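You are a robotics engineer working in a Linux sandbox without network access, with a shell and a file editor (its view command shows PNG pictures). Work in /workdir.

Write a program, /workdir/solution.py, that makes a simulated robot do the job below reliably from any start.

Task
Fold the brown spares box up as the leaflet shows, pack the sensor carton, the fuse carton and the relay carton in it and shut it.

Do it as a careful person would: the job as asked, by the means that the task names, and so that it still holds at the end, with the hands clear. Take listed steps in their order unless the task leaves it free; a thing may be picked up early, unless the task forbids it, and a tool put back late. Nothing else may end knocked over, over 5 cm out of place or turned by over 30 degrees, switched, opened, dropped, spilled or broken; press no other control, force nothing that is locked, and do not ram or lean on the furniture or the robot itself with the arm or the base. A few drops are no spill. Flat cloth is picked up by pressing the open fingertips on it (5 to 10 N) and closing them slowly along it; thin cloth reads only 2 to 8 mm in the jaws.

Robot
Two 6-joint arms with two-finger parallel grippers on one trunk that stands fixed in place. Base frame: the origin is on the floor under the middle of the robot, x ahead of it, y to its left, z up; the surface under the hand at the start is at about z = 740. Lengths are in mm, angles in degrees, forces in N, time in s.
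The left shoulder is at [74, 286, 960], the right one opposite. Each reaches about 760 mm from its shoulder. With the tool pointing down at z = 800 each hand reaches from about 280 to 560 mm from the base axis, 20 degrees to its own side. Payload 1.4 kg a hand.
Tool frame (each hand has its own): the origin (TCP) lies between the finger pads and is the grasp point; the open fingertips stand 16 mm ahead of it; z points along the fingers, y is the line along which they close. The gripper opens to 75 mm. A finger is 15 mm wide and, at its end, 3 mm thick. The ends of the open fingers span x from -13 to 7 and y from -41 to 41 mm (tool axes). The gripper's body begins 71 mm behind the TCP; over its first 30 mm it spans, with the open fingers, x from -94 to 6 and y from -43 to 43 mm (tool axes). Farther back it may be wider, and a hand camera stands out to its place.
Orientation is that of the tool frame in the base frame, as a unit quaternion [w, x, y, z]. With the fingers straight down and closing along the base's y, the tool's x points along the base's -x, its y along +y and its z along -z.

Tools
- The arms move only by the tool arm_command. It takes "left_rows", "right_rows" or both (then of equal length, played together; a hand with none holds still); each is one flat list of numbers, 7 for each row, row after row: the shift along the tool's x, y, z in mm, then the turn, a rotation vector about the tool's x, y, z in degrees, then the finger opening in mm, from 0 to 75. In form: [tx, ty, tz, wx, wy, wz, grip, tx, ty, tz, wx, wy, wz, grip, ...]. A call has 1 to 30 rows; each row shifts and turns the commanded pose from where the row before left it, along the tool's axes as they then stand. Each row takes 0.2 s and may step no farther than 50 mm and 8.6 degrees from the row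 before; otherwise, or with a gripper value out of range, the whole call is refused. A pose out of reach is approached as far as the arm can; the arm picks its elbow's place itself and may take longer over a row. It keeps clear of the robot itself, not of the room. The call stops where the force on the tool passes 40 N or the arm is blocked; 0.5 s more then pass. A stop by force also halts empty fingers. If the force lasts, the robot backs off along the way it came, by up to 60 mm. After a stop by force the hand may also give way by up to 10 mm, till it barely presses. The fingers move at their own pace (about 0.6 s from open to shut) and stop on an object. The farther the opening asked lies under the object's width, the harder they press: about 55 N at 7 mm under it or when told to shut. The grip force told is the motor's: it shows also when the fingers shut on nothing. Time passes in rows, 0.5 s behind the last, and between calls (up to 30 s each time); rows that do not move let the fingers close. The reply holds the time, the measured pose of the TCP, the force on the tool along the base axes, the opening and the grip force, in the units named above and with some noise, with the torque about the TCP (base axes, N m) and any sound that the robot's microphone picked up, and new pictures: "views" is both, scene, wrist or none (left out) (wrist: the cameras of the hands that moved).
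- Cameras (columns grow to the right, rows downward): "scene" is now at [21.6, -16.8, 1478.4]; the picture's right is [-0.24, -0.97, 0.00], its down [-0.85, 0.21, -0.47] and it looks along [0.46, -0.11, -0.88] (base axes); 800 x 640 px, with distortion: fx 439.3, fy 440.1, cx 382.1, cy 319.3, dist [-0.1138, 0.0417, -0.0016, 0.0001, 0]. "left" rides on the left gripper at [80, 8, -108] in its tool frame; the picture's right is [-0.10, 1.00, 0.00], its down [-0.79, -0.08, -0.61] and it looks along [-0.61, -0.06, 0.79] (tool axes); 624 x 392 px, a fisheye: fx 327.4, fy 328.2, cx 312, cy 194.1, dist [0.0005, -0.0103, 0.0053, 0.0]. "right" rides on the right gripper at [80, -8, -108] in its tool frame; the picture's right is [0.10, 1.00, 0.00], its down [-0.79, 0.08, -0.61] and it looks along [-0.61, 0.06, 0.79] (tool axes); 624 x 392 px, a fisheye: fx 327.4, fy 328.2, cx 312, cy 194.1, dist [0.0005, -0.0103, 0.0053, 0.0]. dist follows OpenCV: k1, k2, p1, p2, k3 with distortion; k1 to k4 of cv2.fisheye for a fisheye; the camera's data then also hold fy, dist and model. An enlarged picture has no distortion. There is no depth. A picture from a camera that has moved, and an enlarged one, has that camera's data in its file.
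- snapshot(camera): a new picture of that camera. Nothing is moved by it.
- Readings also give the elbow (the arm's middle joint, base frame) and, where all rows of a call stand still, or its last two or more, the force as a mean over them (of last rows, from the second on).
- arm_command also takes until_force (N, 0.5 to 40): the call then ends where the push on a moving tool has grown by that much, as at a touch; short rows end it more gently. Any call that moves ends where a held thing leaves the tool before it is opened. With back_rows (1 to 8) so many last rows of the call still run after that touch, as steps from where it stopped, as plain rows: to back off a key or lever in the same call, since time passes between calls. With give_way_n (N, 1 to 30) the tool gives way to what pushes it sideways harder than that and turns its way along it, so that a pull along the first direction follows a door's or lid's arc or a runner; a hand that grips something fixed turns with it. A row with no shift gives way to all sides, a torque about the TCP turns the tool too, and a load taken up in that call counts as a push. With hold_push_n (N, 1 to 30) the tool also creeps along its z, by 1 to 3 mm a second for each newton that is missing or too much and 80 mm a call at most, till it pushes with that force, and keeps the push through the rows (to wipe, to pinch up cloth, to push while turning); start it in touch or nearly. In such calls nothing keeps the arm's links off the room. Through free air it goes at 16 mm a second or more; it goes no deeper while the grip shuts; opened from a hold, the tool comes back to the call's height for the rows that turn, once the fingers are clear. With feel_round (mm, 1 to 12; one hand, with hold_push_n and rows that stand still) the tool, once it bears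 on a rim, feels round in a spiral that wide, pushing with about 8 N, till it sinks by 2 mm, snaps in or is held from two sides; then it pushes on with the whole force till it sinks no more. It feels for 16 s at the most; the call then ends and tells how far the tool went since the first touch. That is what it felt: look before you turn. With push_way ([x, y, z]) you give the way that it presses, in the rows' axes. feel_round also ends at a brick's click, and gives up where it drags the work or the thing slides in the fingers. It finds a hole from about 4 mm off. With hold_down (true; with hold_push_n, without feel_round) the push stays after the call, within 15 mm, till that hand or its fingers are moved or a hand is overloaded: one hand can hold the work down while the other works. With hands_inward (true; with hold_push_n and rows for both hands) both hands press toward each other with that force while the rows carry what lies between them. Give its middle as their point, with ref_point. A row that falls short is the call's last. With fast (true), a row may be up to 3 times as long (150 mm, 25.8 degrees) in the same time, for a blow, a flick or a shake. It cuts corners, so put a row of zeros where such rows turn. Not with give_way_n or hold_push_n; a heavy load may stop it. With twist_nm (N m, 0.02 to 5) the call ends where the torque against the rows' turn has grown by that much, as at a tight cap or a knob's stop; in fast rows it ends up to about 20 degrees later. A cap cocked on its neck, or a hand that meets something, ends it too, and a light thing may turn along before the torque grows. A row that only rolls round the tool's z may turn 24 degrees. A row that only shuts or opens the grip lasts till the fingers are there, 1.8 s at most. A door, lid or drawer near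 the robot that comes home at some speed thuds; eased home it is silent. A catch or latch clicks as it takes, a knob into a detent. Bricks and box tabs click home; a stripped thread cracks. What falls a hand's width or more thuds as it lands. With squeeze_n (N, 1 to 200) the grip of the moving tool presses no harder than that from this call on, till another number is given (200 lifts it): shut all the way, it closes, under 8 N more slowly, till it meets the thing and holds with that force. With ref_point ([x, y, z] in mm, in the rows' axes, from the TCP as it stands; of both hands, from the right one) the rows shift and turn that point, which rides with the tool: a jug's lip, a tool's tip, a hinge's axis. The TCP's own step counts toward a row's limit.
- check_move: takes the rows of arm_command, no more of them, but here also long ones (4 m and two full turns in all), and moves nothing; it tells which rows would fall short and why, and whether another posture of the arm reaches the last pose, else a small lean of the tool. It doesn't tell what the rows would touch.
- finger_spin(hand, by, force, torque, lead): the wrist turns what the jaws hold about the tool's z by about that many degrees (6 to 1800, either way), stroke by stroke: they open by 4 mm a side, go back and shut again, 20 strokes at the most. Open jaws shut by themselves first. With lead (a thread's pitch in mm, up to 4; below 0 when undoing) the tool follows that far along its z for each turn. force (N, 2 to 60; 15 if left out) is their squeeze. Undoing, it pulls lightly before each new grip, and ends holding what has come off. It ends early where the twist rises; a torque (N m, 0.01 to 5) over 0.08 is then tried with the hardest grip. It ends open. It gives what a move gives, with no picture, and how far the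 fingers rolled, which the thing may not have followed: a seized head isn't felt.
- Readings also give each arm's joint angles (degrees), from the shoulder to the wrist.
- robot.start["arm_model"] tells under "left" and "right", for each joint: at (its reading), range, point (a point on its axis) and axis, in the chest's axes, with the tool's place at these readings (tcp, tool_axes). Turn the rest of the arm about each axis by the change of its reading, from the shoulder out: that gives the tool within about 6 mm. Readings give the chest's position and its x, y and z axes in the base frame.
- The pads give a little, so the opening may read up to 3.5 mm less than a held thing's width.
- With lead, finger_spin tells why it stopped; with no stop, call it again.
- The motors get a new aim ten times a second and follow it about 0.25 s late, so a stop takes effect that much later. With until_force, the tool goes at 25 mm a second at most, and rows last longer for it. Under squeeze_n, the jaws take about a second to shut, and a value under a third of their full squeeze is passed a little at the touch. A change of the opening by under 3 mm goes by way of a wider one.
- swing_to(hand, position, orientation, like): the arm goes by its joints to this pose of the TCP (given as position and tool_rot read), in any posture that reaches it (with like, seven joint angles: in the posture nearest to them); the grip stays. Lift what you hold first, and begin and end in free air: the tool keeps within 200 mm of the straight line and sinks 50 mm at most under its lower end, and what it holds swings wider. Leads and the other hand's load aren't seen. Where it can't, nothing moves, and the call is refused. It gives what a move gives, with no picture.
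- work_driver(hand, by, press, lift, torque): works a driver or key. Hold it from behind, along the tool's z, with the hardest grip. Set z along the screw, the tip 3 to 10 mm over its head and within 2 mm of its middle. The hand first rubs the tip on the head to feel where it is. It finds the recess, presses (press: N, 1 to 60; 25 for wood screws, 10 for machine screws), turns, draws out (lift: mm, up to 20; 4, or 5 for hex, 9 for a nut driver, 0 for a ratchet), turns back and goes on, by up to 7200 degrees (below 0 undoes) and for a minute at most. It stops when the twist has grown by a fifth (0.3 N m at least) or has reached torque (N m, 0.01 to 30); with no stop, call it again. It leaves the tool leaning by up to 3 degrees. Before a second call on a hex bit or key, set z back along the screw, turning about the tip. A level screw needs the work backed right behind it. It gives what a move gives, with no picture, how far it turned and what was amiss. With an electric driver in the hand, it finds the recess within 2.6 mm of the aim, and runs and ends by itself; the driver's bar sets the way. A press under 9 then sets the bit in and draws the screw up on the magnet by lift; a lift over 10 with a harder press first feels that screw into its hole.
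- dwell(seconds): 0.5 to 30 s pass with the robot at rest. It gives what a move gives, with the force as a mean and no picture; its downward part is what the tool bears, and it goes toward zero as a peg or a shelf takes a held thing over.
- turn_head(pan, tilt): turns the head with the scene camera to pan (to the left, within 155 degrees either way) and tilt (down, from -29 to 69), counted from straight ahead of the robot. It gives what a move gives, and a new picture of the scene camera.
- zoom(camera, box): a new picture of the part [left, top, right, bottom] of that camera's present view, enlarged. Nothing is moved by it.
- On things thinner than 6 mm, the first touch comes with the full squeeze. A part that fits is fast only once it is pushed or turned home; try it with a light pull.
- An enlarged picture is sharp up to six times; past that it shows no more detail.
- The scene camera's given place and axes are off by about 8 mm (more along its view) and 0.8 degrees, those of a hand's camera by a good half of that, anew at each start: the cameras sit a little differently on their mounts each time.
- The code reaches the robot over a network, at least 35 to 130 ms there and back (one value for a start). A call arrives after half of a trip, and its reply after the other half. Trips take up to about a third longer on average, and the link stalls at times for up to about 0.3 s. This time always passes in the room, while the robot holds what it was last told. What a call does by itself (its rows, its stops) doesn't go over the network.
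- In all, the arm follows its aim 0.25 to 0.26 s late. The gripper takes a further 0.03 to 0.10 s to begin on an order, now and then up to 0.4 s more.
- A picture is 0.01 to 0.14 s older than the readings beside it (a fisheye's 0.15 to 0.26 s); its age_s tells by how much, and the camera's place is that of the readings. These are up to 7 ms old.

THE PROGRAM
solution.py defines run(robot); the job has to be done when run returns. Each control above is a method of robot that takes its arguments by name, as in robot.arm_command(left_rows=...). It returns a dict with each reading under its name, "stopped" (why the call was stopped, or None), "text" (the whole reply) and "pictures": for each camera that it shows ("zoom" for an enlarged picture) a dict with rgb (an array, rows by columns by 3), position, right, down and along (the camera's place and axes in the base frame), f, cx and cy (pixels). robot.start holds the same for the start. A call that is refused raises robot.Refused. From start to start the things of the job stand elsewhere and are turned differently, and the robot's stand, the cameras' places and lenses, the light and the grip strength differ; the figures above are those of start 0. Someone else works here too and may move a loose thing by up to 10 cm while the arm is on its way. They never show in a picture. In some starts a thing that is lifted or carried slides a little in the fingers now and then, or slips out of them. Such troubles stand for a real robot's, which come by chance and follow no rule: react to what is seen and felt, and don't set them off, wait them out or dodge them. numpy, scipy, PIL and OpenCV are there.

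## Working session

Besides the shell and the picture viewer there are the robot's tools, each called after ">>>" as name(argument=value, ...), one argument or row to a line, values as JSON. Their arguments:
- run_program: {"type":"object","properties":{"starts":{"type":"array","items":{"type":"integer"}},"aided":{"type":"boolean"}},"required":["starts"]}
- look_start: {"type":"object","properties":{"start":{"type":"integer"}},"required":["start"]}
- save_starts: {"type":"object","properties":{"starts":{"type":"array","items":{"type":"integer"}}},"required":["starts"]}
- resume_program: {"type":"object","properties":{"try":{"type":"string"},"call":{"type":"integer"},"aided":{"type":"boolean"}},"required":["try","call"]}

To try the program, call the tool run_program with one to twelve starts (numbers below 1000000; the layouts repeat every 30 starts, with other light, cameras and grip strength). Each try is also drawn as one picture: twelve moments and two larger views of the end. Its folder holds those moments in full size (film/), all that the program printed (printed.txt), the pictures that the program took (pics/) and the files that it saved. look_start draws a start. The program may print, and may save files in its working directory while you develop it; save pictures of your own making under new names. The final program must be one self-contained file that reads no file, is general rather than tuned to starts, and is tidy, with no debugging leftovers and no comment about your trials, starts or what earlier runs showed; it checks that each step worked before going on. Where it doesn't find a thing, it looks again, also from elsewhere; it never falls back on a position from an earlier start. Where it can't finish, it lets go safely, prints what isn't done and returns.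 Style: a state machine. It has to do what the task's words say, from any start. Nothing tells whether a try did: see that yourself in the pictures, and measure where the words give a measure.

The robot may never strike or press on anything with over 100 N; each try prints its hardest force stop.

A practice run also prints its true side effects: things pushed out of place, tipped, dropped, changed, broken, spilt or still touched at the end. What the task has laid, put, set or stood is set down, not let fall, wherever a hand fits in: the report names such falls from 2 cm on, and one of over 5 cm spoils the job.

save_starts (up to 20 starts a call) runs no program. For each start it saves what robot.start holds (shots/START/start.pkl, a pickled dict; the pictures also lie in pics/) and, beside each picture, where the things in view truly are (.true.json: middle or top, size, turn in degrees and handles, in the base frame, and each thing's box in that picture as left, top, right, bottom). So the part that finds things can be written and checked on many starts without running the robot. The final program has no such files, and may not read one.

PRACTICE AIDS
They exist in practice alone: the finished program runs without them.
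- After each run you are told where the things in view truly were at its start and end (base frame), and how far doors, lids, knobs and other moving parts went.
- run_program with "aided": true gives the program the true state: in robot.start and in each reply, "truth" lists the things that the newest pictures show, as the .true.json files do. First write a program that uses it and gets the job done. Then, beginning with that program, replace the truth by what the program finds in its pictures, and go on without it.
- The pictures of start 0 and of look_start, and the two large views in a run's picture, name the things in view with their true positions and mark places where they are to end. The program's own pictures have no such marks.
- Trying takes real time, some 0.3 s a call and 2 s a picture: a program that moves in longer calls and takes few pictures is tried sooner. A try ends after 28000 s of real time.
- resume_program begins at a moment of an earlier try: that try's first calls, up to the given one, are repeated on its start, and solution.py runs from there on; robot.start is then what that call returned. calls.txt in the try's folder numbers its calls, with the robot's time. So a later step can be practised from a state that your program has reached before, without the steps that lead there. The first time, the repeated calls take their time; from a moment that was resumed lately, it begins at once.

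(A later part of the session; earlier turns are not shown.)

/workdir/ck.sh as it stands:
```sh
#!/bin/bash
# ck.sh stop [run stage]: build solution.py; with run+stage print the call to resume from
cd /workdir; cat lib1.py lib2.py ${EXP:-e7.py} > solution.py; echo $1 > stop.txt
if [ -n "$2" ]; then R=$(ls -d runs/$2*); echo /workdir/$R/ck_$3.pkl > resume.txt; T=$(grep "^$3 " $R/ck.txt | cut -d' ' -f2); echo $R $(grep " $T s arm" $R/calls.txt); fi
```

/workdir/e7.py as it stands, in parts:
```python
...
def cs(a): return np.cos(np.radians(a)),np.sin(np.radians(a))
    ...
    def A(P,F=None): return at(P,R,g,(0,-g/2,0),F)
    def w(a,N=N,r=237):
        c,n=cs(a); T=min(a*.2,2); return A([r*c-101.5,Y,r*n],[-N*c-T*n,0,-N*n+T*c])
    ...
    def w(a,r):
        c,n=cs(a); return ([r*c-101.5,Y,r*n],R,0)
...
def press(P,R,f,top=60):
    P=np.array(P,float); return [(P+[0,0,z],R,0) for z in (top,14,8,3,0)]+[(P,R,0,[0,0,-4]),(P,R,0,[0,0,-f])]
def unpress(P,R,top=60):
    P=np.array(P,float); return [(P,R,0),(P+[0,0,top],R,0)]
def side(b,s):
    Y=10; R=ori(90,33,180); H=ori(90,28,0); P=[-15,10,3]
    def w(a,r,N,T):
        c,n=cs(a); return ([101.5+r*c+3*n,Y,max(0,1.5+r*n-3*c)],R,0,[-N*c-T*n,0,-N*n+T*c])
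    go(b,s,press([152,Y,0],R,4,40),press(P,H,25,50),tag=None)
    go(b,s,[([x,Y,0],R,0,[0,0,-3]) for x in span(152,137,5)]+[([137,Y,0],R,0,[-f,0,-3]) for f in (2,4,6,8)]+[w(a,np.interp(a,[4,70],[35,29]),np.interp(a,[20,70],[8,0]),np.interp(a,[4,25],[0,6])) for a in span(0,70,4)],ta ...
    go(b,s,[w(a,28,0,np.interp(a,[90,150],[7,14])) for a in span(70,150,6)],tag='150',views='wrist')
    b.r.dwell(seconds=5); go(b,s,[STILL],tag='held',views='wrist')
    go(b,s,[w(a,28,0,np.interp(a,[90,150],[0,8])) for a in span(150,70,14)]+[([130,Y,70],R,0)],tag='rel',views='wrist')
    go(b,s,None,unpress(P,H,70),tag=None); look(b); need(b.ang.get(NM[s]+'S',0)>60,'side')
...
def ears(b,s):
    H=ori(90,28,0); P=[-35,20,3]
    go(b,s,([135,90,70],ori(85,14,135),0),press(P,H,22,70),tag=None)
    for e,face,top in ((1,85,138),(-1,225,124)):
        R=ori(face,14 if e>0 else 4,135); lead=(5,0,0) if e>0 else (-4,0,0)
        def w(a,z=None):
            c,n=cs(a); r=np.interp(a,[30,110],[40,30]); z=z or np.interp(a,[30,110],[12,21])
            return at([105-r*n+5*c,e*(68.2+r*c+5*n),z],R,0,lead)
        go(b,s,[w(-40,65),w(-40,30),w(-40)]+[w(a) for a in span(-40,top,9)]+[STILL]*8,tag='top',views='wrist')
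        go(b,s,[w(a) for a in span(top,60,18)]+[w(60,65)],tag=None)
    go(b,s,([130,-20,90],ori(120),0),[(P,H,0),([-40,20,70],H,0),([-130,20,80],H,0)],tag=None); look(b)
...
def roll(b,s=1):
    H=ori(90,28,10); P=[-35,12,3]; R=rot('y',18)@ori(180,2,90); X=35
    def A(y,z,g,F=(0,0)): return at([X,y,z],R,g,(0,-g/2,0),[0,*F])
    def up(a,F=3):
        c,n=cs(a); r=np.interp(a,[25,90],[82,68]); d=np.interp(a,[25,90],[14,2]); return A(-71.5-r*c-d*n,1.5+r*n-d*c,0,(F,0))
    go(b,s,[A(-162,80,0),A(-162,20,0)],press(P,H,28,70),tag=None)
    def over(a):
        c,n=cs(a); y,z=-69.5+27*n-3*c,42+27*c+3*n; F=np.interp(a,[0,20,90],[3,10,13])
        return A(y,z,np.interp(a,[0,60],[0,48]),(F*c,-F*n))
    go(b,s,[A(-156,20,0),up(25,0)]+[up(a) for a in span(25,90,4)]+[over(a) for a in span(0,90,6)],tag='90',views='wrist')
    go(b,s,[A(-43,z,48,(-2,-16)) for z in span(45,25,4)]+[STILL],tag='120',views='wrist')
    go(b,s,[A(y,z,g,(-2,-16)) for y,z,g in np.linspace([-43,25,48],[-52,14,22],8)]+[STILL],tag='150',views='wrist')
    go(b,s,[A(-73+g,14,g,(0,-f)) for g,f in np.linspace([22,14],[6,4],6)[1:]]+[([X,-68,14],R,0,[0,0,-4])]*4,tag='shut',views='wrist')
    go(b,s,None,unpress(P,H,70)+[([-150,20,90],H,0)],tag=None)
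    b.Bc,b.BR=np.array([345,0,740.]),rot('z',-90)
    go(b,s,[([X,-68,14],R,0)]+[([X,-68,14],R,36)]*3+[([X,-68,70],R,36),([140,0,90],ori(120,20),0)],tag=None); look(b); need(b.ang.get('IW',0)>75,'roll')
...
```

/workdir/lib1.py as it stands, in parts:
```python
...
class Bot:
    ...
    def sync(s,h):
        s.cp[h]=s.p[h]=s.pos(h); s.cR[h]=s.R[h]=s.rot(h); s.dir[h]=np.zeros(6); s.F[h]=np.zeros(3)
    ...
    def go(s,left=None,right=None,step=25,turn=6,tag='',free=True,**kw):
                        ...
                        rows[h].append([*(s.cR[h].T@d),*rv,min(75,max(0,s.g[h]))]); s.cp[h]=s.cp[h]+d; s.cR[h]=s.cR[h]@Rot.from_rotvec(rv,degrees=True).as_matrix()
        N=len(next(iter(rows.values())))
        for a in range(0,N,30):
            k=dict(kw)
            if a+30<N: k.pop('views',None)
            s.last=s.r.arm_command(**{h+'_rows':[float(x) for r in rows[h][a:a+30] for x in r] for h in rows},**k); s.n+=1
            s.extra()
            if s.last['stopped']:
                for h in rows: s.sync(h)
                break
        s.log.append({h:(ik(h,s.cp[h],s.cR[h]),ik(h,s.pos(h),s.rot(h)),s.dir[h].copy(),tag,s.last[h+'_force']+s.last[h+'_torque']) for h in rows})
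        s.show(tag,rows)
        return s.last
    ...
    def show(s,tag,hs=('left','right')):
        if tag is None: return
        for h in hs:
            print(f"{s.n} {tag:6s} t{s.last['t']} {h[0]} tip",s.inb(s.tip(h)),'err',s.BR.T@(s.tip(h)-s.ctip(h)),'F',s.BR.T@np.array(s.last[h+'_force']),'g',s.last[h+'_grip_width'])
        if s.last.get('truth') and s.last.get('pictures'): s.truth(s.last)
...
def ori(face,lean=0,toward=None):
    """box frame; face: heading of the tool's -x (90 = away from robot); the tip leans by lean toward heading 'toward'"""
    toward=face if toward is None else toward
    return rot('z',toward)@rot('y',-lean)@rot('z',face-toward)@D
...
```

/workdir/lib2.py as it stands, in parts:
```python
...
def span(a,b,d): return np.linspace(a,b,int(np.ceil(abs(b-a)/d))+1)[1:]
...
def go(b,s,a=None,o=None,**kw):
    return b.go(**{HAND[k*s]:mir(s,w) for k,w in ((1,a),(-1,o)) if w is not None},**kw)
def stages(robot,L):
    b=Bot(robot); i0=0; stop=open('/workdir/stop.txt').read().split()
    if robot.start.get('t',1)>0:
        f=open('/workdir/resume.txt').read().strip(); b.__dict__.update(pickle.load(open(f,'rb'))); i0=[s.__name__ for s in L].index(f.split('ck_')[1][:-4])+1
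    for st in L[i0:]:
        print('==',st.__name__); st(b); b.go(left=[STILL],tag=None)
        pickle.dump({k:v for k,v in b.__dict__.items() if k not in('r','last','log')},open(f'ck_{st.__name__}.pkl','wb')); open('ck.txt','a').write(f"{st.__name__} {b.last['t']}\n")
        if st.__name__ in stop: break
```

View /workdir/pics/a.png

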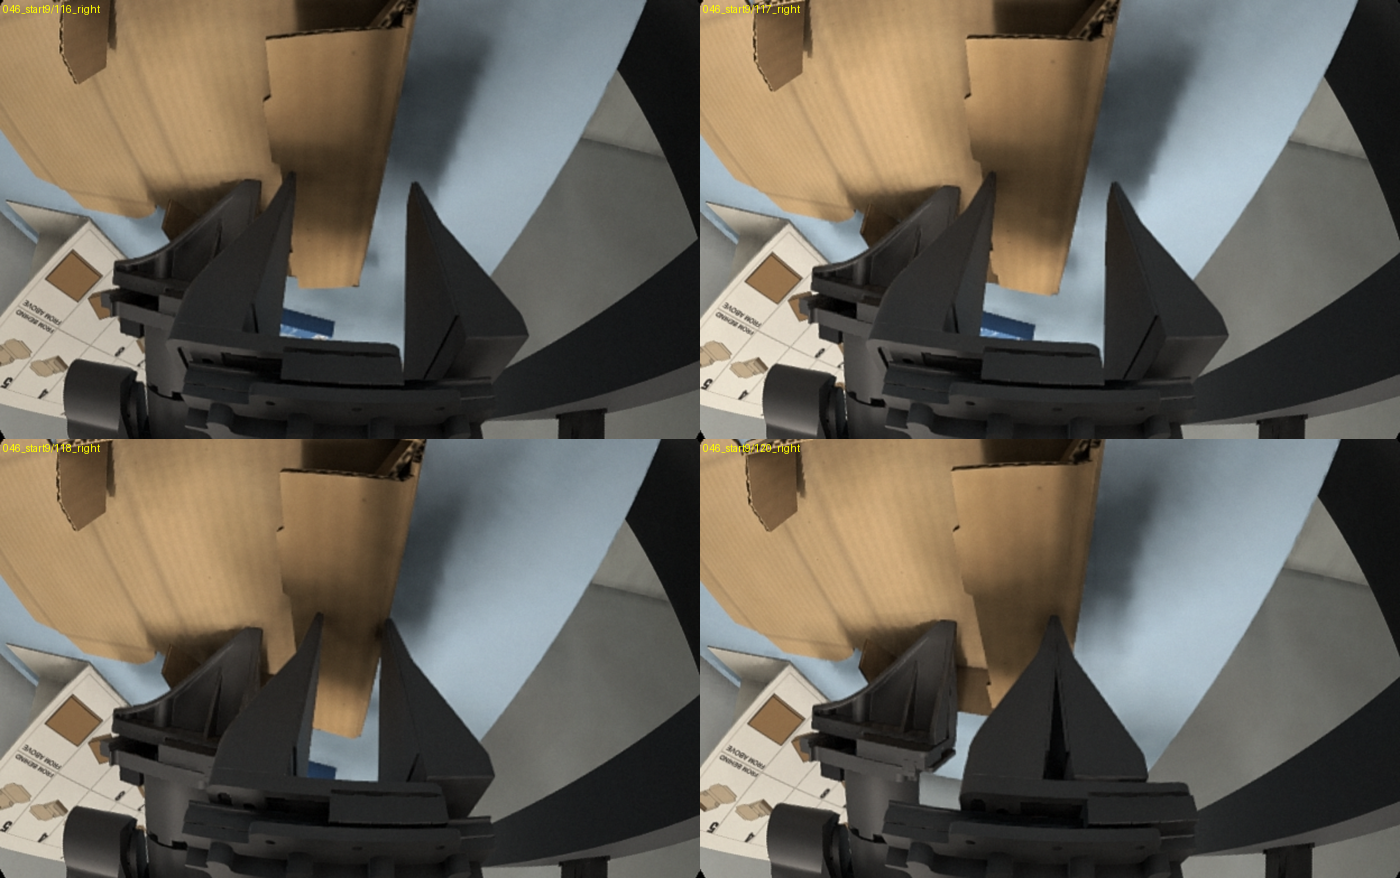

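```bash
cd /workdir && python3 - <<'E'
s=open('e7.py').read()
i=s.index('    def over(a):'); j=s.index("    go(b,s,None,unpress(P,H,70)+[([-150,20,90]")
s=s[:i]+'''    def path(*K):
        K=np.array(K,float); return [A(y,z,g,(fy,fz)) for p,q in zip(K,K[1:]) for y,z,g,fy,fz in np.linspace(p,q,int(np.abs(q-p).max()/3.5)+2)[1:]]
    go(b,s,[A(-156,20,0),up(25,0)]+[up(a) for a in span(25,90,4)]+path((-73,70,0,3,0),(-64,70,12,6,-1),(-57,67,24,6,-4),(-52,60,36,4,-8)),tag='45',views='wrist')
    go(b,s,path((-52,60,36,4,-8),(-50,52,46,0,-11),(-52,45,46,-3,-13)),tag='90',views='wrist')
    go(b,s,path((-52,45,46,-3,-13),(-53,30,46,-5,-15)),tag='120',views='wrist')
    go(b,s,path((-53,30,46,-5,-15),(-54,16,30,-5,-14)),tag='150',views='wrist')
    go(b,s,path((-54,16,30,-5,-14),(-63,14,10,0,-6))+[([X,-68,14],R,0,[0,0,-6])]*4,tag='shut',views='wrist')
'''+s[j:]
open('e7.py','w').write(s)
s=open('lib2.py').read()
s=s.replace("print('==',st.__name__); st(b); b.go","print('==',st.__name__)\n        try: st(b)\n        except RuntimeError as e: print('FAILED',e); return\n        b.go")
open('lib2.py','w').write(s)
E
./ck.sh none 045 crease_f; python3 dry.py 400 0 -90 | sed -n '/== roll/,$p'
```

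```text
runs/045_start9 82 220.0 s arm_command
   grip 192.4;   tilt 197.6;== roll
   45 220.2;   90 222.0;   120 223.6;   150 225.2;   shut 227.8;== crease_b
   grip 242.8;   tilt 246.8;== wing_r
   under 258.8;   press 261.4;   70 264.2;   170 267.8;   held 273.6;== wing_l
   under 283.8;   press 286.4;   70 289.2;   170 292.8;   held 298.6;
```

>>> resume_program(
  try="045_start9",
  call=82,
  aided=true,
)

```text
start 9: the program ran to its end; ended at 250 s after 10 calls; force stops 0; side effects: none; picture: runs/047_start9/film.png
truly, at the start (base frame, mm): brown spares box middle [382.0, -9.0, 741.0], turned -100.0 degrees; sensor carton middle [440.0, 360.0, 752.0], turned -113.0 degrees; brown spares box inside top [383.0, -9.0, 743.0], turned -100.0 degrees; fuse carton middle [457.0, -315.0, 750.0], turned -175.0 degrees; relay carton middle [311.0, -227.0, 753.0], turned 16.0 degrees; brown spares box left front ear middle [312.0, 126.0, 741.0], turned to 0.0 degrees (shut 90.0, open 0.0); brown spares box front wall middle [292.0, 7.0, 741.0], turned to -0.0 degrees (shut 90.0, open 0.0); brown spares box left side middle [403.0, 110.0, 741.0], turned to 0.0 degrees (shut 90.0, open 0.0); brown spares box wall top middle [270.0, 11.0, 741.0], turned to -0.0 degrees (shut 90.0, open 0.0); brown spares box inner wall middle [249.0, 15.0, 741.0], turned to -0.0 degrees (shut 90.0, open 0.0); brown spares box left back ear middle [491.0, 94.0, 741.0], turned to 0.0 degrees (shut 90.0, open 0.0); brown spares box back wall middle [471.0, -24.0, 741.0], turned to -0.0 degrees (shut 90.0, open 0.0); brown spares box right front ear middle [271.0, -111.0, 741.0], turned to 0.0 degrees (shut 90.0, open 0.0); brown spares box right side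 middle [361.0, -127.0, 741.0], turned to 0.0 degrees (shut 90.0, open 0.0); brown spares box right back ear middle [449.0, -143.0, 741.0], turned to 0.0 degrees (shut 90.0, open 0.0); brown spares box left lid wing middle [577.0, 70.0, 741.0], turned to 0.0 degrees (shut 90.0, open 0.0)
truly, at the end (base frame, mm): brown spares box middle [467.0, 13.0, 742.0], turned -90.0 degrees; sensor carton middle [440.0, 360.0, 752.0], turned -113.0 degrees; brown spares box inside top [469.0, 13.0, 743.0], turned -90.0 degrees; fuse carton middle [457.0, -315.0, 750.0], turned -175.0 degrees; relay carton middle [311.0, -227.0, 753.0], turned 16.0 degrees; brown spares box left side middle [467.0, 120.0, 760.0], turned to 74.1 degrees (shut 90.0, open 0.0); brown spares box left front ear middle [393.0, 98.0, 766.0], turned to 74.5 degrees (shut 90.0, open 0.0); brown spares box right front ear middle [392.0, -74.0, 767.0], turned to 72.6 degrees (shut 90.0, open 0.0); brown spares box left back ear middle [540.0, 99.0, 765.0], turned to 76.8 degrees (shut 90.0, open 0.0); brown spares box right side middle [468.0, -95.0, 760.0], turned to 71.3 degrees (shut 90.0, open 0.0); brown spares box inner wall middle [359.0, 13.0, 793.0], turned to 1.5 degrees (shut 90.0, open 0.0); brown spares box wall top middle [370.0, 13.0, 774.0], turned to 5.7 degrees (shut 90.0, open 0.0); brown spares box front wall middle [384.0, 13.0, 756.0], turned to 51.3 degrees (shut 90.0, open 0.0); brown spares box back wall middle [558.0, 13.0, 741.0], turned to -0.0 degrees (shut 90.0, open 0.0); brown spares box left lid wing middle [646.0, 124.0, 742.0], turned to 1.3 degrees (shut 90.0, open 0.0); brown spares box right back ear middle [541.0, -75.0, 766.0], turned to 74.9 degrees (shut 90.0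, open 0.0)
truly, parts that move: brown spares box left front ear turns from 90 (shut) to 0 (open) degrees: 0 at the start, 0 to 118 on the way, 74.5 at the end; brown spares box front wall turns from 90 (shut) to 0 (open) degrees: -0 at the start, -0 to 96.6 on the way, 51.3 at the end; brown spares box left side turns from 90 (shut) to 0 (open) degrees: 0 at the start, 0 to 74.1 on the way, 74.1 at the end; brown spares box wall top turns from 90 (shut) to 0 (open) degrees: -0 at the start, -0 to 17.4 on the way, 5.7 at the end; brown spares box inner wall turns from 90 (shut) to 0 (open) degrees: -0 at the start, -0 to 12.3 on the way, 1.5 at the end; brown spares box left back ear turns from 90 (shut) to 0 (open) degrees: 0 at the start, 0 to 78 on the way, 76.8 at the end; brown spares box back wall turns from 90 (shut) to 0 (open) degrees: -0 at the start, -0.2 to 0.2 on the way, -0 at the end; brown spares box right front ear turns from 90 (shut) to 0 (open) degrees: 0 at the start, 0 to 111.9 on the way, 72.6 at the end
       FW=23 IW=1 LFE=71 LS=74 RBE=75 RFE=63 RLW=1 RS=80 WT=1 box [416, 11, 742] -95 tilt 0
== roll
83 45     t233.7 r tip [ 33.8 -73.   58.6] err [-1.  -3.  -0.8] F [ 0.5 -2.7  7.6] g 35.8
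       FW=97 IW=10 LBE=78 LFE=118 LS=74 RBE=75 RFE=112 RS=71 WT=17 box [416, 11, 741] -95 tilt 0
84 90     t235.5 r tip [  54.9 -105.6   21.8] err [ 20.1 -30.6 -22.5] F [-0.4 -1.   5.9] g 45.5
       FW=91 IW=6 LBE=77 LFE=92 LS=74 RBE=75 RFE=92 RS=71 WT=10 box [416, 11, 741] -95 tilt 0
85 120    t237.2 r tip [  64.8 -116.9    2.7] err [ 30.1 -40.9 -26.6] F [ 0.8 -0.7  8. ] g 45.5
       FW=90 IW=4 LBE=77 LFE=91 LS=74 RBE=75 RFE=91 RS=71 WT=9 box [416, 11, 741] -95 tilt 0
86 150    t238.8 r tip [  64.4 -110.4    1.8] err [ 29.6 -41.5 -13.7] F [ 5.8 -6.2 14.9] g 29.8
       FW=88 IW=4 LBE=77 LFE=89 LS=74 RBE=75 RFE=89 RS=71 WT=8 box [416, 11, 741] -95 tilt 0
87 shut   t241.4 r tip [ 55.6 -92.4   1.4] err [ 20.6 -24.4 -12.6] F [ 4.  -5.9  3.4] g 0.0
       FW=87 IW=3 LBE=77 LFE=89 LS=74 RBE=75 RFE=88 RS=71 WT=8 box [416, 11, 741] -95 tilt 0
       FW=51 IW=2 LBE=77 LFE=74 LLW=1 LS=74 RBE=75 RFE=73 RS=71 WT=6 box [467, 13, 742] -90 tilt 0
FAILED roll
```

```bash
cd /workdir && python3 - <<'E'
s=open('e7.py').read()
i=s.index("    go(b,s,[A(-156,20,0),up(25,0)]"); j=s.index("    go(b,s,None,unpress(P,H,70)+[([-150,20,90]")
s=s[:i]+'''    go(b,s,[A(-156,20,0),up(25,0)]+[up(a) for a in span(25,90,4)]+path((-73,71,0,3,0),(-64,71,12,8,-1),(-56,68,24,9,-4),(-48,62,36,7,-8),(-44,54,46,3,-11)),tag='70',views='wrist')
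    go(b,s,path((-44,54,46,3,-11),(-45,47,46,0,-12),(-51,45,46,-3,-12)),tag='90',views='wrist')
    go(b,s,path((-51,45,46,-3,-12),(-52,30,46,-5,-15)),tag='120',views='wrist')
    go(b,s,path((-52,30,46,-5,-15),(-54,16,30,-5,-14)),tag='150',views='wrist')
    go(b,s,path((-54,16,30,-5,-14),(-63,14,10,0,-6))+[([X,-68,14],R,0,[0,0,-6])]*4,tag='shut',views='wrist')
'''+s[j:]
open('e7.py','w').write(s)
E
./ck.sh none 045 crease_f
```

```text
runs/045_start9 82 220.0 s arm_command
```

>>> resume_program(
  try="045_start9",
  call=82,
  aided=true,
)

```text
start 9: the program ran to its end; ended at 250 s after 10 calls; force stops 0; side effects: none; picture: runs/048_start9/film.png
truly, at the start (base frame, mm): brown spares box middle [382.0, -9.0, 741.0], turned -100.0 degrees; sensor carton middle [440.0, 360.0, 752.0], turned -113.0 degrees; brown spares box inside top [383.0, -9.0, 743.0], turned -100.0 degrees; fuse carton middle [457.0, -315.0, 750.0], turned -175.0 degrees; relay carton middle [311.0, -227.0, 753.0], turned 16.0 degrees; brown spares box left front ear middle [312.0, 126.0, 741.0], turned to 0.0 degrees (shut 90.0, open 0.0); brown spares box front wall middle [292.0, 7.0, 741.0], turned to -0.0 degrees (shut 90.0, open 0.0); brown spares box left side middle [403.0, 110.0, 741.0], turned to 0.0 degrees (shut 90.0, open 0.0); brown spares box wall top middle [270.0, 11.0, 741.0], turned to -0.0 degrees (shut 90.0, open 0.0); brown spares box inner wall middle [249.0, 15.0, 741.0], turned to -0.0 degrees (shut 90.0, open 0.0); brown spares box left back ear middle [491.0, 94.0, 741.0], turned to 0.0 degrees (shut 90.0, open 0.0); brown spares box back wall middle [471.0, -24.0, 741.0], turned to -0.0 degrees (shut 90.0, open 0.0);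 brown spares box right front ear middle [271.0, -111.0, 741.0], turned to 0.0 degrees (shut 90.0, open 0.0); brown spares box right side middle [361.0, -127.0, 741.0], turned to 0.0 degrees (shut 90.0, open 0.0); brown spares box right back ear middle [449.0, -143.0, 741.0], turned to 0.0 degrees (shut 90.0, open 0.0); brown spares box left lid wing middle [577.0, 70.0, 741.0], turned to 0.0 degrees (shut 90.0, open 0.0)
truly, at the end (base frame, mm): brown spares box middle [417.0, 11.0, 742.0], turned -94.0 degrees; sensor carton middle [440.0, 360.0, 752.0], turned -113.0 degrees; brown spares box inside top [418.0, 11.0, 743.0], turned -94.0 degrees; fuse carton middle [457.0, -315.0, 750.0], turned -175.0 degrees; relay carton middle [311.0, -227.0, 753.0], turned 16.0 degrees; brown spares box left side middle [425.0, 117.0, 760.0], turned to 76.5 degrees (shut 90.0, open 0.0); brown spares box right front ear middle [337.0, -67.0, 765.0], turned to 77.9 degrees (shut 90.0, open 0.0); brown spares box left back ear middle [496.0, 90.0, 765.0], turned to 77.4 degrees (shut 90.0, open 0.0); brown spares box right side middle [408.0, -95.0, 760.0], turned to 76.7 degrees (shut 90.0, open 0.0); brown spares box left front ear middle [350.0, 100.0, 765.0], turned to 77.8 degrees (shut 90.0, open 0.0); brown spares box inner wall middle [327.0, 18.0, 797.0], turned to 27.2 degrees (shut 90.0, open 0.0); brown spares box wall top middle [323.0, 18.0, 776.0], turned to 24.6 degrees (shut 90.0, open 0.0); brown spares box right back ear middle [484.0, -80.0, 765.0], turned to 75.0 degrees (shut 90.0, open 0.0); brown spares box front wall middle [334.0, 17.0, 757.0], turned to 54.8 degrees (shut 90.0, open 0.0); brown spares box left lid wing middle [604.0, 108.0, 742.0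], turned to 1.3 degrees (shut 90.0, open 0.0); brown spares box back wall middle [507.0, 4.0, 742.0], turned to -0.1 degrees (shut 90.0, open 0.0)
truly, parts that move: brown spares box left front ear turns from 90 (shut) to 0 (open) degrees: 0 at the start, 0 to 123.3 on the way, 77.8 at the end; brown spares box front wall turns from 90 (shut) to 0 (open) degrees: -0 at the start, -0 to 96.8 on the way, 54.8 at the end; brown spares box left side turns from 90 (shut) to 0 (open) degrees: 0 at the start, 0 to 76.8 on the way, 76.5 at the end; brown spares box wall top turns from 90 (shut) to 0 (open) degrees: -0 at the start, -0 to 50.5 on the way, 24.6 at the end; brown spares box inner wall turns from 90 (shut) to 0 (open) degrees: -0 at the start, -0 to 54.4 on the way, 27.2 at the end; brown spares box left back ear turns from 90 (shut) to 0 (open) degrees: 0 at the start, 0 to 78 on the way, 77.4 at the end; brown spares box back wall turns from 90 (shut) to 0 (open) degrees: -0 at the start, -0.2 to 0.2 on the way, -0.1 at the end; brown spares box right front ear turns from 90 (shut) to 0 (open) degrees: 0 at the start, 0 to 123.5 on the way, 77.9 at the end
       FW=23 IW=1 LFE=71 LS=74 RBE=75 RFE=63 RLW=1 RS=80 WT=1 box [416, 11, 742] -95 tilt 0
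== roll
83 70     t233.8 r tip [ 30.9 -53.2  53.9] err [-3.9 13.8  0.7] F [-0.8  0.7  8.2] g 46.4
       FW=97 IW=14 LBE=78 LFE=119 LS=74 RBE=75 RFE=118 RS=73 WT=49 box [416, 11, 741] -95 tilt 0
84 90     t235.4 r tip [ 31.  -55.   48.5] err [-3.8 19.   4.3] F [-1.8  6.6  7.8] g 46.7
       FW=96 IW=19 LBE=77 LFE=120 LS=74 RBE=75 RFE=120 RS=74 WT=50 box [416, 11, 741] -95 tilt 0
85 120    t237.0 r tip [ 31.2 -55.5  40.9] err [-3.6 19.5 11.7] F [ 3.9  1.4 21. ] g 46.7
       FW=97 IW=42 LBE=77 LFE=120 LS=75 RBE=75 RFE=120 RS=75 WT=39 box [416, 11, 741] -95 tilt 0
86 150    t238.7 r tip [ 30.4 -52.7  38. ] err [-4.4 16.3 22.5] F [ 5.  -3.9 26.1] g 32.2
       FW=96 IW=54 LBE=77 LFE=118 LS=75 RBE=75 RFE=119 RS=75 WT=32 box [416, 11, 741] -95 tilt 0
87 shut   t241.3 r tip [ 26.8 -57.5  43.7] err [-8.2 10.5 29.7] F [ 4.8 -4.3 20.3] g 0.0
       FW=96 IW=33 LBE=77 LFE=123 LS=77 RBE=75 RFE=123 RS=77 WT=48 box [416, 11, 741] -95 tilt 0
       FW=55 IW=27 LBE=77 LFE=78 LLW=1 LS=76 RBE=75 RFE=78 RS=77 WT=25 box [417, 11, 742] -94 tilt 0
FAILED roll
```

```bash
cd /workdir && python3 - <<'E'
s=open('e7.py').read()
i=s.index("    go(b,s,[A(-156,20,0),up(25,0)]"); j=s.index("    go(b,s,None,unpress(P,H,70)+[([-150,20,90]")
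s=s[:i]+'''    go(b,s,[A(-156,20,0),up(25,0)]+[up(a) for a in span(25,90,4)]+path((-73,64,0,3,0),(-64,65,12,7,-1),(-56,63,24,8,-4),(-48,59,36,6,-7),(-43,53,50,3,-9)),tag='70',views='wrist')
    go(b,s,path((-43,53,50,3,-9),(-45,50,50,-2,-9),(-55,49,50,-7,-9)),tag='90',views='wrist')
    go(b,s,path((-55,49,50,-7,-9),(-57,32,50,-7,-11)),tag='120',views='wrist')
    go(b,s,path((-57,32,50,-7,-11),(-58,24,40,-7,-12),(-58,16,26,-5,-12)),tag='150',views='wrist')
    go(b,s,path((-58,16,26,-5,-12),(-63,14,10,0,-6))+[([X,-68,14],R,0,[0,0,-6])]*4,tag='shut',views='wrist')
'''+s[j:]
s=s.replace("[82,68]","[82,62]")
open('e7.py','w').write(s)
E
./ck.sh none 045 crease_f
```

```text
runs/045_start9 82 220.0 s arm_command
```

>>> resume_program(
  try="045_start9",
  call=82,
  aided=true,
)

```text
start 9: the program ran to its end; ended at 251 s after 10 calls; force stops 0; side effects: none; picture: runs/049_start9/film.png
truly, at the start (base frame, mm): brown spares box middle [382.0, -9.0, 741.0], turned -100.0 degrees; sensor carton middle [440.0, 360.0, 752.0], turned -113.0 degrees; brown spares box inside top [383.0, -9.0, 743.0], turned -100.0 degrees; fuse carton middle [457.0, -315.0, 750.0], turned -175.0 degrees; relay carton middle [311.0, -227.0, 753.0], turned 16.0 degrees; brown spares box left front ear middle [312.0, 126.0, 741.0], turned to 0.0 degrees (shut 90.0, open 0.0); brown spares box front wall middle [292.0, 7.0, 741.0], turned to -0.0 degrees (shut 90.0, open 0.0); brown spares box left side middle [403.0, 110.0, 741.0], turned to 0.0 degrees (shut 90.0, open 0.0); brown spares box wall top middle [270.0, 11.0, 741.0], turned to -0.0 degrees (shut 90.0, open 0.0); brown spares box inner wall middle [249.0, 15.0, 741.0], turned to -0.0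 degrees (shut 90.0, open 0.0); brown spares box left back ear middle [491.0, 94.0, 741.0], turned to 0.0 degrees (shut 90.0, open 0.0); brown spares box back wall middle [471.0, -24.0, 741.0], turned to -0.0 degrees (shut 90.0, open 0.0); brown spares box right front ear middle [271.0, -111.0, 741.0], turned to 0.0 degrees (shut 90.0, open 0.0); brown spares box right side middle [361.0, -127.0, 741.0], turned to 0.0 degrees (shut 90.0, open 0.0); brown spares box right back ear middle [449.0, -143.0, 741.0], turned to 0.0 degrees (shut 90.0, open 0.0); brown spares box left lid wing middle [577.0, 70.0, 741.0], turned to 0.0 degrees (shut 90.0, open 0.0)
truly, at the end (base frame, mm): brown spares box middle [453.0, 13.0, 741.0], turned -90.0 degrees; sensor carton middle [440.0, 360.0, 752.0], turned -113.0 degrees; brown spares box inside top [454.0, 13.0, 743.0], turned -90.0 degrees; fuse carton middle [457.0, -315.0, 750.0], turned -175.0 degrees; relay carton middle [311.0, -227.0, 753.0], turned 16.0 degrees; brown spares box left side middle [453.0, 120.0, 760.0], turned to 74.6 degrees (shut 90.0, open 0.0); brown spares box right front ear middle [378.0, -71.0, 766.0], turned to 75.7 degrees (shut 90.0, open 0.0); brown spares box left front ear middle [379.0, 98.0, 766.0], turned to 75.6 degrees (shut 90.0, open 0.0); brown spares box left back ear middle [526.0, 99.0, 765.0], turned to 76.8 degrees (shut 90.0, open 0.0); brown spares box right side middle [452.0, -93.0, 760.0], turned to 74.7 degrees (shut 90.0, open 0.0); brown spares box inner wall middle [352.0, 14.0, 796.0], turned to 1.5 degrees (shut 90.0, open 0.0); brown spares box wall top middle [357.0, 14.0, 775.0], turned to 22.2 degrees (shut 90.0, open 0.0); brown spares box front wall middle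 [369.0, 14.0, 757.0], turned to 52.7 degrees (shut 90.0, open 0.0); brown spares box back wall middle [543.0, 13.0, 741.0], turned to -0.0 degrees (shut 90.0, open 0.0); brown spares box left lid wing middle [632.0, 123.0, 742.0], turned to 1.3 degrees (shut 90.0, open 0.0); brown spares box right back ear middle [526.0, -73.0, 765.0], turned to 74.9 degrees (shut 90.0, open 0.0)
truly, parts that move: brown spares box left front ear turns from 90 (shut) to 0 (open) degrees: 0 at the start, 0 to 125 on the way, 75.6 at the end; brown spares box front wall turns from 90 (shut) to 0 (open) degrees: -0 at the start, -0 to 97.7 on the way, 52.7 at the end; brown spares box left side turns from 90 (shut) to 0 (open) degrees: 0 at the start, 0 to 74.7 on the way, 74.6 at the end; brown spares box wall top turns from 90 (shut) to 0 (open) degrees: -0 at the start, -0 to 43.3 on the way, 22.2 at the end; brown spares box inner wall turns from 90 (shut) to 0 (open) degrees: -0 at the start, -0 to 12.9 on the way, 1.5 at the end; brown spares box left back ear turns from 90 (shut) to 0 (open) degrees: 0 at the start, 0 to 78 on the way, 76.8 at the end; brown spares box back wall turns from 90 (shut) to 0 (open) degrees: -0 at the start, -0.2 to 0.2 on the way, -0 at the end; brown spares box right front ear turns from 90 (shut) to 0 (open) degrees: 0 at the start, 0 to 117.5 on the way, 75.7 at the end
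       FW=23 IW=1 LFE=71 LS=74 RBE=75 RFE=63 RLW=1 RS=80 WT=1 box [416, 11, 742] -95 tilt 0
== roll
83 70     t234.1 r tip [ 29.9 -60.2  55.3] err [-4.8  7.7  3.1] F [ 0.3 -0.1  6.7] g 49.8
       FW=98 IW=13 LBE=78 LFE=125 LS=74 RBE=75 RFE=118 RS=70 WT=43 box [416, 11, 741] -95 tilt 0
84 90     t235.8 r tip [ 29.4 -87.   48.5] err [-5.3 -7.   0.4] F [-2.4  2.3  6.7] g 49.9
       FW=93 IW=6 LBE=77 LFE=103 LS=75 RBE=75 RFE=103 RS=75 WT=41 box [416, 11, 741] -95 tilt 0
85 120    t237.4 r tip [  61.5 -129.3    5.6] err [ 26.8 -47.3 -25.5] F [-0.2 -0.6  2.8] g 49.8
       FW=74 IW=2 LBE=77 LFE=84 LS=75 RBE=75 RFE=84 RS=75 WT=27 box [416, 11, 741] -95 tilt 0
86 150    t239.6 r tip [  61.1 -123.     2.8] err [ 26.2 -52.  -12.8] F [ 4.7 -7.9 12.5] g 25.4
       FW=71 IW=2 LBE=77 LFE=83 LS=75 RBE=75 RFE=83 RS=75 WT=26 box [416, 11, 741] -95 tilt 0
87 shut   t242.1 r tip [ 48.2 -88.2   3. ] err [ 13.2 -20.2 -11. ] F [ 4.  -4.7  2.4] g 0.0
       FW=83 IW=2 LBE=77 LFE=87 LS=75 RBE=75 RFE=87 RS=75 WT=25 box [416, 11, 741] -95 tilt 0
       FW=53 IW=2 LBE=77 LFE=76 LLW=1 LS=75 RBE=75 RFE=76 RS=75 WT=22 box [453, 13, 741] -90 tilt 0
FAILED roll
```

```bash
cd /workdir
python3 - <<'E'
s=open('e7.py').read()
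i=s.index("    go(b,s,[A(-156,20,0),up(25,0)]"); j=s.index("    go(b,s,None,unpress(P,H,70)+[([-150,20,90]")
s=s[:i]+'''    go(b,s,[A(-156,20,0),up(25,0)]+[up(a) for a in span(25,90,4)],tag='up',views='wrist')
    go(b,s,path((-73,67,0,3,0),(-63,68,12,8,-1),(-54,66,24,9,-4),(-45,60,36,7,-8),(-40,52,48,3,-11),(-39,44,48,0,-12)),tag='90',views='wrist')
    go(b,s,path((-39,44,48,0,-12),(-41,36,48,-2,-12),(-46,28,48,-4,-13)),tag='120',views='wrist')
    go(b,s,path((-46,28,48,-4,-13),(-50,21,40,-5,-14),(-54,15,26,-5,-14)),tag='150',views='wrist')
    go(b,s,path((-54,15,26,-5,-14),(-63,14,10,0,-6))+[([X,-68,14],R,0,[0,0,-6])]*4,tag='shut',views='wrist')
'''+s[j:]
s=s.replace("[82,62]","[82,65]")
s=s.replace("[w(a,28,0,np.interp(a,[90,150],[7,14])) for a in span(70,150,6)]","[w(a,29,0,np.interp(a,[90,160],[7,20])) for a in span(70,160,6)]").replace("[w(a,28,0,np.interp(a,[90,150],[0,8])) for a in span(150,70,14)]","[w(a,29,0,np.interp(a,[90,160],[0,11])) for a in span(160,70,14)]")
s=s.replace("((1,85,138),(-1,225,124))","((1,85,130),(-1,225,138))").replace("z=z or np.interp(a,[30,110],[12,21])","z=z or np.interp(a,[30,105,140],[12,19,13])").replace("[w(-40,65),w(-40,30),w(-40)]+[w(a) for a in span(-40,top,9)]","[w(-60,65),w(-60,30),w(-60)]+[w(a) for a in span(-60,top,9)]")
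open('e7.py','w').write(s)
E
./ck.sh none 043 crease2
```

```text
runs/043_start9 38 79.4 s arm_command
```

>>> resume_program(
  try="043_start9",
  call=38,
  aided=true,
)

```text
start 9: the program ran to its end; ended at 101 s after 8 calls; force stops 1, the hardest at 40 N; side effects: none; picture: runs/050_start9/film.png
truly, at the start (base frame, mm): brown spares box middle [382.0, -9.0, 741.0], turned -100.0 degrees; sensor carton middle [440.0, 360.0, 752.0], turned -113.0 degrees; brown spares box inside top [383.0, -9.0, 743.0], turned -100.0 degrees; fuse carton middle [457.0, -315.0, 750.0], turned -175.0 degrees; relay carton middle [311.0, -227.0, 753.0], turned 16.0 degrees; brown spares box left front ear middle [312.0, 126.0, 741.0], turned to 0.0 degrees (shut 90.0, open 0.0); brown spares box front wall middle [292.0, 7.0, 741.0], turned to -0.0 degrees (shut 90.0, open 0.0); brown spares box left side middle [403.0, 110.0, 741.0], turned to 0.0 degrees (shut 90.0, open 0.0); brown spares box wall top middle [270.0, 11.0, 741.0], turned to -0.0 degrees (shut 90.0, open 0.0); brown spares box inner wall middle [249.0, 15.0, 741.0], turned to -0.0 degrees (shut 90.0, open 0.0); brown spares box left back ear middle [491.0, 94.0, 741.0], turned to 0.0 degrees (shut 90.0, open 0.0); brown spares box back wall middle [471.0, -24.0, 741.0], turned to -0.0 degrees (shut 90.0, open 0.0); brown spares box right front ear middle [271.0, -111.0, 741.0], turned to 0.0 degrees (shut 90.0, open 0.0); brown spares box right side middle [361.0, -127.0, 741.0], turned to 0.0 degrees (shut 90.0, open 0.0); brown spares box right back ear middle [449.0, -143.0, 741.0], turned to 0.0 degrees (shut 90.0, open 0.0); brown spares box left lid wing middle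 [577.0, 70.0, 741.0], turned to 0.0 degrees (shut 90.0, open 0.0)
truly, at the end (base frame, mm): brown spares box middle [399.0, 49.0, 741.0], turned -98.0 degrees; sensor carton middle [440.0, 360.0, 752.0], turned -113.0 degrees; brown spares box inside top [401.0, 49.0, 743.0], turned -98.0 degrees; fuse carton middle [457.0, -315.0, 750.0], turned -175.0 degrees; relay carton middle [311.0, -227.0, 753.0], turned 16.0 degrees; brown spares box right side middle [382.0, -69.0, 747.0], turned to 15.9 degrees (shut 90.0, open 0.0); brown spares box right back ear middle [472.0, -81.0, 747.0], turned to 1.2 degrees (shut 90.0, open 0.0); brown spares box right front ear middle [292.0, -56.0, 747.0], turned to 0.1 degrees (shut 90.0, open 0.0); brown spares box back wall middle [489.0, 37.0, 741.0], turned to -0.0 degrees (shut 90.0, open 0.0); brown spares box right lid wing middle [561.0, -86.0, 742.0], turned to 1.4 degrees (shut 90.0, open 0.0); brown spares box lid middle [574.0, 25.0, 742.0], turned to 0.0 degrees (shut 90.0, open 0.0); brown spares box front wall middle [309.0, 62.0, 742.0], turned to 0.1 degrees (shut 90.0, open 0.0); brown spares box left side middle [416.0, 169.0, 744.0], turned to 8.8 degrees (shut 90.0, open 0.0); brown spares box left back ear middle [505.0, 156.0, 745.0], turned to 0.9 degrees (shut 90.0, open 0.0); brown spares box wall top middle [287.0, 65.0, 742.0], turned to -0.0 degrees (shut 90.0, open 0.0); brown spares box inner wall middle [266.0, 68.0, 742.0], turned to -0.0 degrees (shut 90.0, open 0.0)
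truly, parts that move: brown spares box left front ear turns from 90 (shut) to 0 (open) degrees: 0 at the start, 0 to 0.1 on the way, 0.1 at the end; brown spares box front wall turns from 90 (shut) to 0 (open) degrees: -0 at the start, -0 to 0.9 on the way, 0.1 at the end; brown spares box left side turns from 90 (shut) to 0 (open) degrees: 0 at the start, 0 to 8.8 on the way, 8.8 at the end; brown spares box wall top turns from 90 (shut) to 0 (open) degrees: -0 at the start, -0 to -0 on the way, -0 at the end; brown spares box inner wall turns from 90 (shut) to 0 (open) degrees: -0 at the start, -0 to -0 on the way, -0 at the end; brown spares box left back ear turns from 90 (shut) to 0 (open) degrees: 0 at the start, 0 to 1 on the way, 0.9 at the end; brown spares box back wall turns from 90 (shut) to 0 (open) degrees: -0 at the start, -0 to 0.1 on the way, -0 at the end; brown spares box right front ear turns from 90 (shut) to 0 (open) degrees: 0 at the start, 0 to 0.1 on the way, 0.1 at the end
       LLW=2 LS=9 RBE=1 RLW=1 RS=15 box [398, 2, 742] -93 tilt 0
== side_r
   ! stopped in row 8 (right hand): the force on the tool passed its limit at 40 N (the readings are from after the stop); the commanded pose is now the measured one
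40 70     t85.0 r tip [136.2  14.4   3.8] err [0. 0. 0.] F [-0.2 -0.8  1.4] g 0.0
       LS=9 RBE=1 RS=14 box [398, 6, 741] -92 tilt 0
41 150    t88.9 r tip [91.9 -2.7 -0.1] err [ 16.6 -12.7 -14.3] F [11.  -6.  18.9] g 0.1
       LS=9 RBE=1 RLW=1 RS=12 box [399, 50, 741] -98 tilt 0
42 held   t95.3 r tip [91.9 -2.7 -0.1] err [ 16.7 -12.7 -14.3] F [ 9.9 -4.2 18.4] g 0.0
43 rel    t97.9 r tip [130.4  15.2  67.7] err [ 0.4  5.2 -2.3] F [-1.1 -0.6 -0.9] g 0.0
       LS=9 RBE=1 RS=16 box [399, 50, 741] -98 tilt 0
       LS=9 RBE=1 RLW=1 RS=16 box [399, 49, 741] -98 tilt 0
FAILED side
```

```bash
cd /workdir && sed -n '1,/== ears_l/p' runs/050_start9/printed.txt | cut -c1-130
```

```text
       LLW=2 LS=9 RBE=1 RLW=1 RS=15 box [398, 2, 742] -93 tilt 0
== side_r
   ! stopped in row 8 (right hand): the force on the tool passed its limit at 40 N (the readings are from after the stop); the com
40 70     t85.0 r tip [136.2  14.4   3.8] err [0. 0. 0.] F [-0.2 -0.8  1.4] g 0.0
       LS=9 RBE=1 RS=14 box [398, 6, 741] -92 tilt 0
41 150    t88.9 r tip [91.9 -2.7 -0.1] err [ 16.6 -12.7 -14.3] F [11.  -6.  18.9] g 0.1
       LS=9 RBE=1 RLW=1 RS=12 box [399, 50, 741] -98 tilt 0
42 held   t95.3 r tip [91.9 -2.7 -0.1] err [ 16.7 -12.7 -14.3] F [ 9.9 -4.2 18.4] g 0.0
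43 rel    t97.9 r tip [130.4  15.2  67.7] err [ 0.4  5.2 -2.3] F [-1.1 -0.6 -0.9] g 0.0
       LS=9 RBE=1 RS=16 box [399, 50, 741] -98 tilt 0
       LS=9 RBE=1 RLW=1 RS=16 box [399, 49, 741] -98 tilt 0
FAILED side
```

```bash
cd /workdir && python3 - <<'E'
s=open('e7.py').read()
i=s.index("def side(b,s):"); j=s.index("    go(b,s,[w(a,29,0,np.interp(a,[90,160],[7,20]))")
s=s[:i]+'''def side(b,s):
    Y=10; R=ori(90,33,180); R0=ori(90,50,180); H=ori(90,28,0); P=[-15,10,3]
    def w(a,r,N,T):
        c,n=cs(a); return ([101.5+r*c+3*n,Y,max(0,1.5+r*n-3*c)],ori(90,np.interp(a,[20,100],[50,33]),180),0,[-N*c-T*n,0,-N*n+T*c])
    go(b,s,press([152,Y,0],R0,3,40),press(P,H,25,50),tag=None)
    go(b,s,[([x,Y,0],R0,0,[0,0,-3]) for x in span(152,132,4)]+[([132,Y,0],R0,0,[-f,0,-2]) for f in (1,2,3,4,5)]+[w(a,29,np.interp(a,[20,70],[5,0]),np.interp(a,[4,25],[0,6])) for a in span(0,70,4)],tag='70',views='wrist')
'''+s[j:]
open('e7.py','w').write(s)
s=open('lib1.py').read()
s=s.replace("""                for h in rows: s.sync(h)
                break""","""                for h in rows: s.sync(h)
                s.show('stop',rows); raise RuntimeError('stop')""")
open('lib1.py','w').write(s)
E
./ck.sh none 043 crease2;  python3 dry.py 400 0 -90 | grep -B3 -E 'LIMIT|##'
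```

```text
runs/043_start9 38 79.4 s arm_command
```

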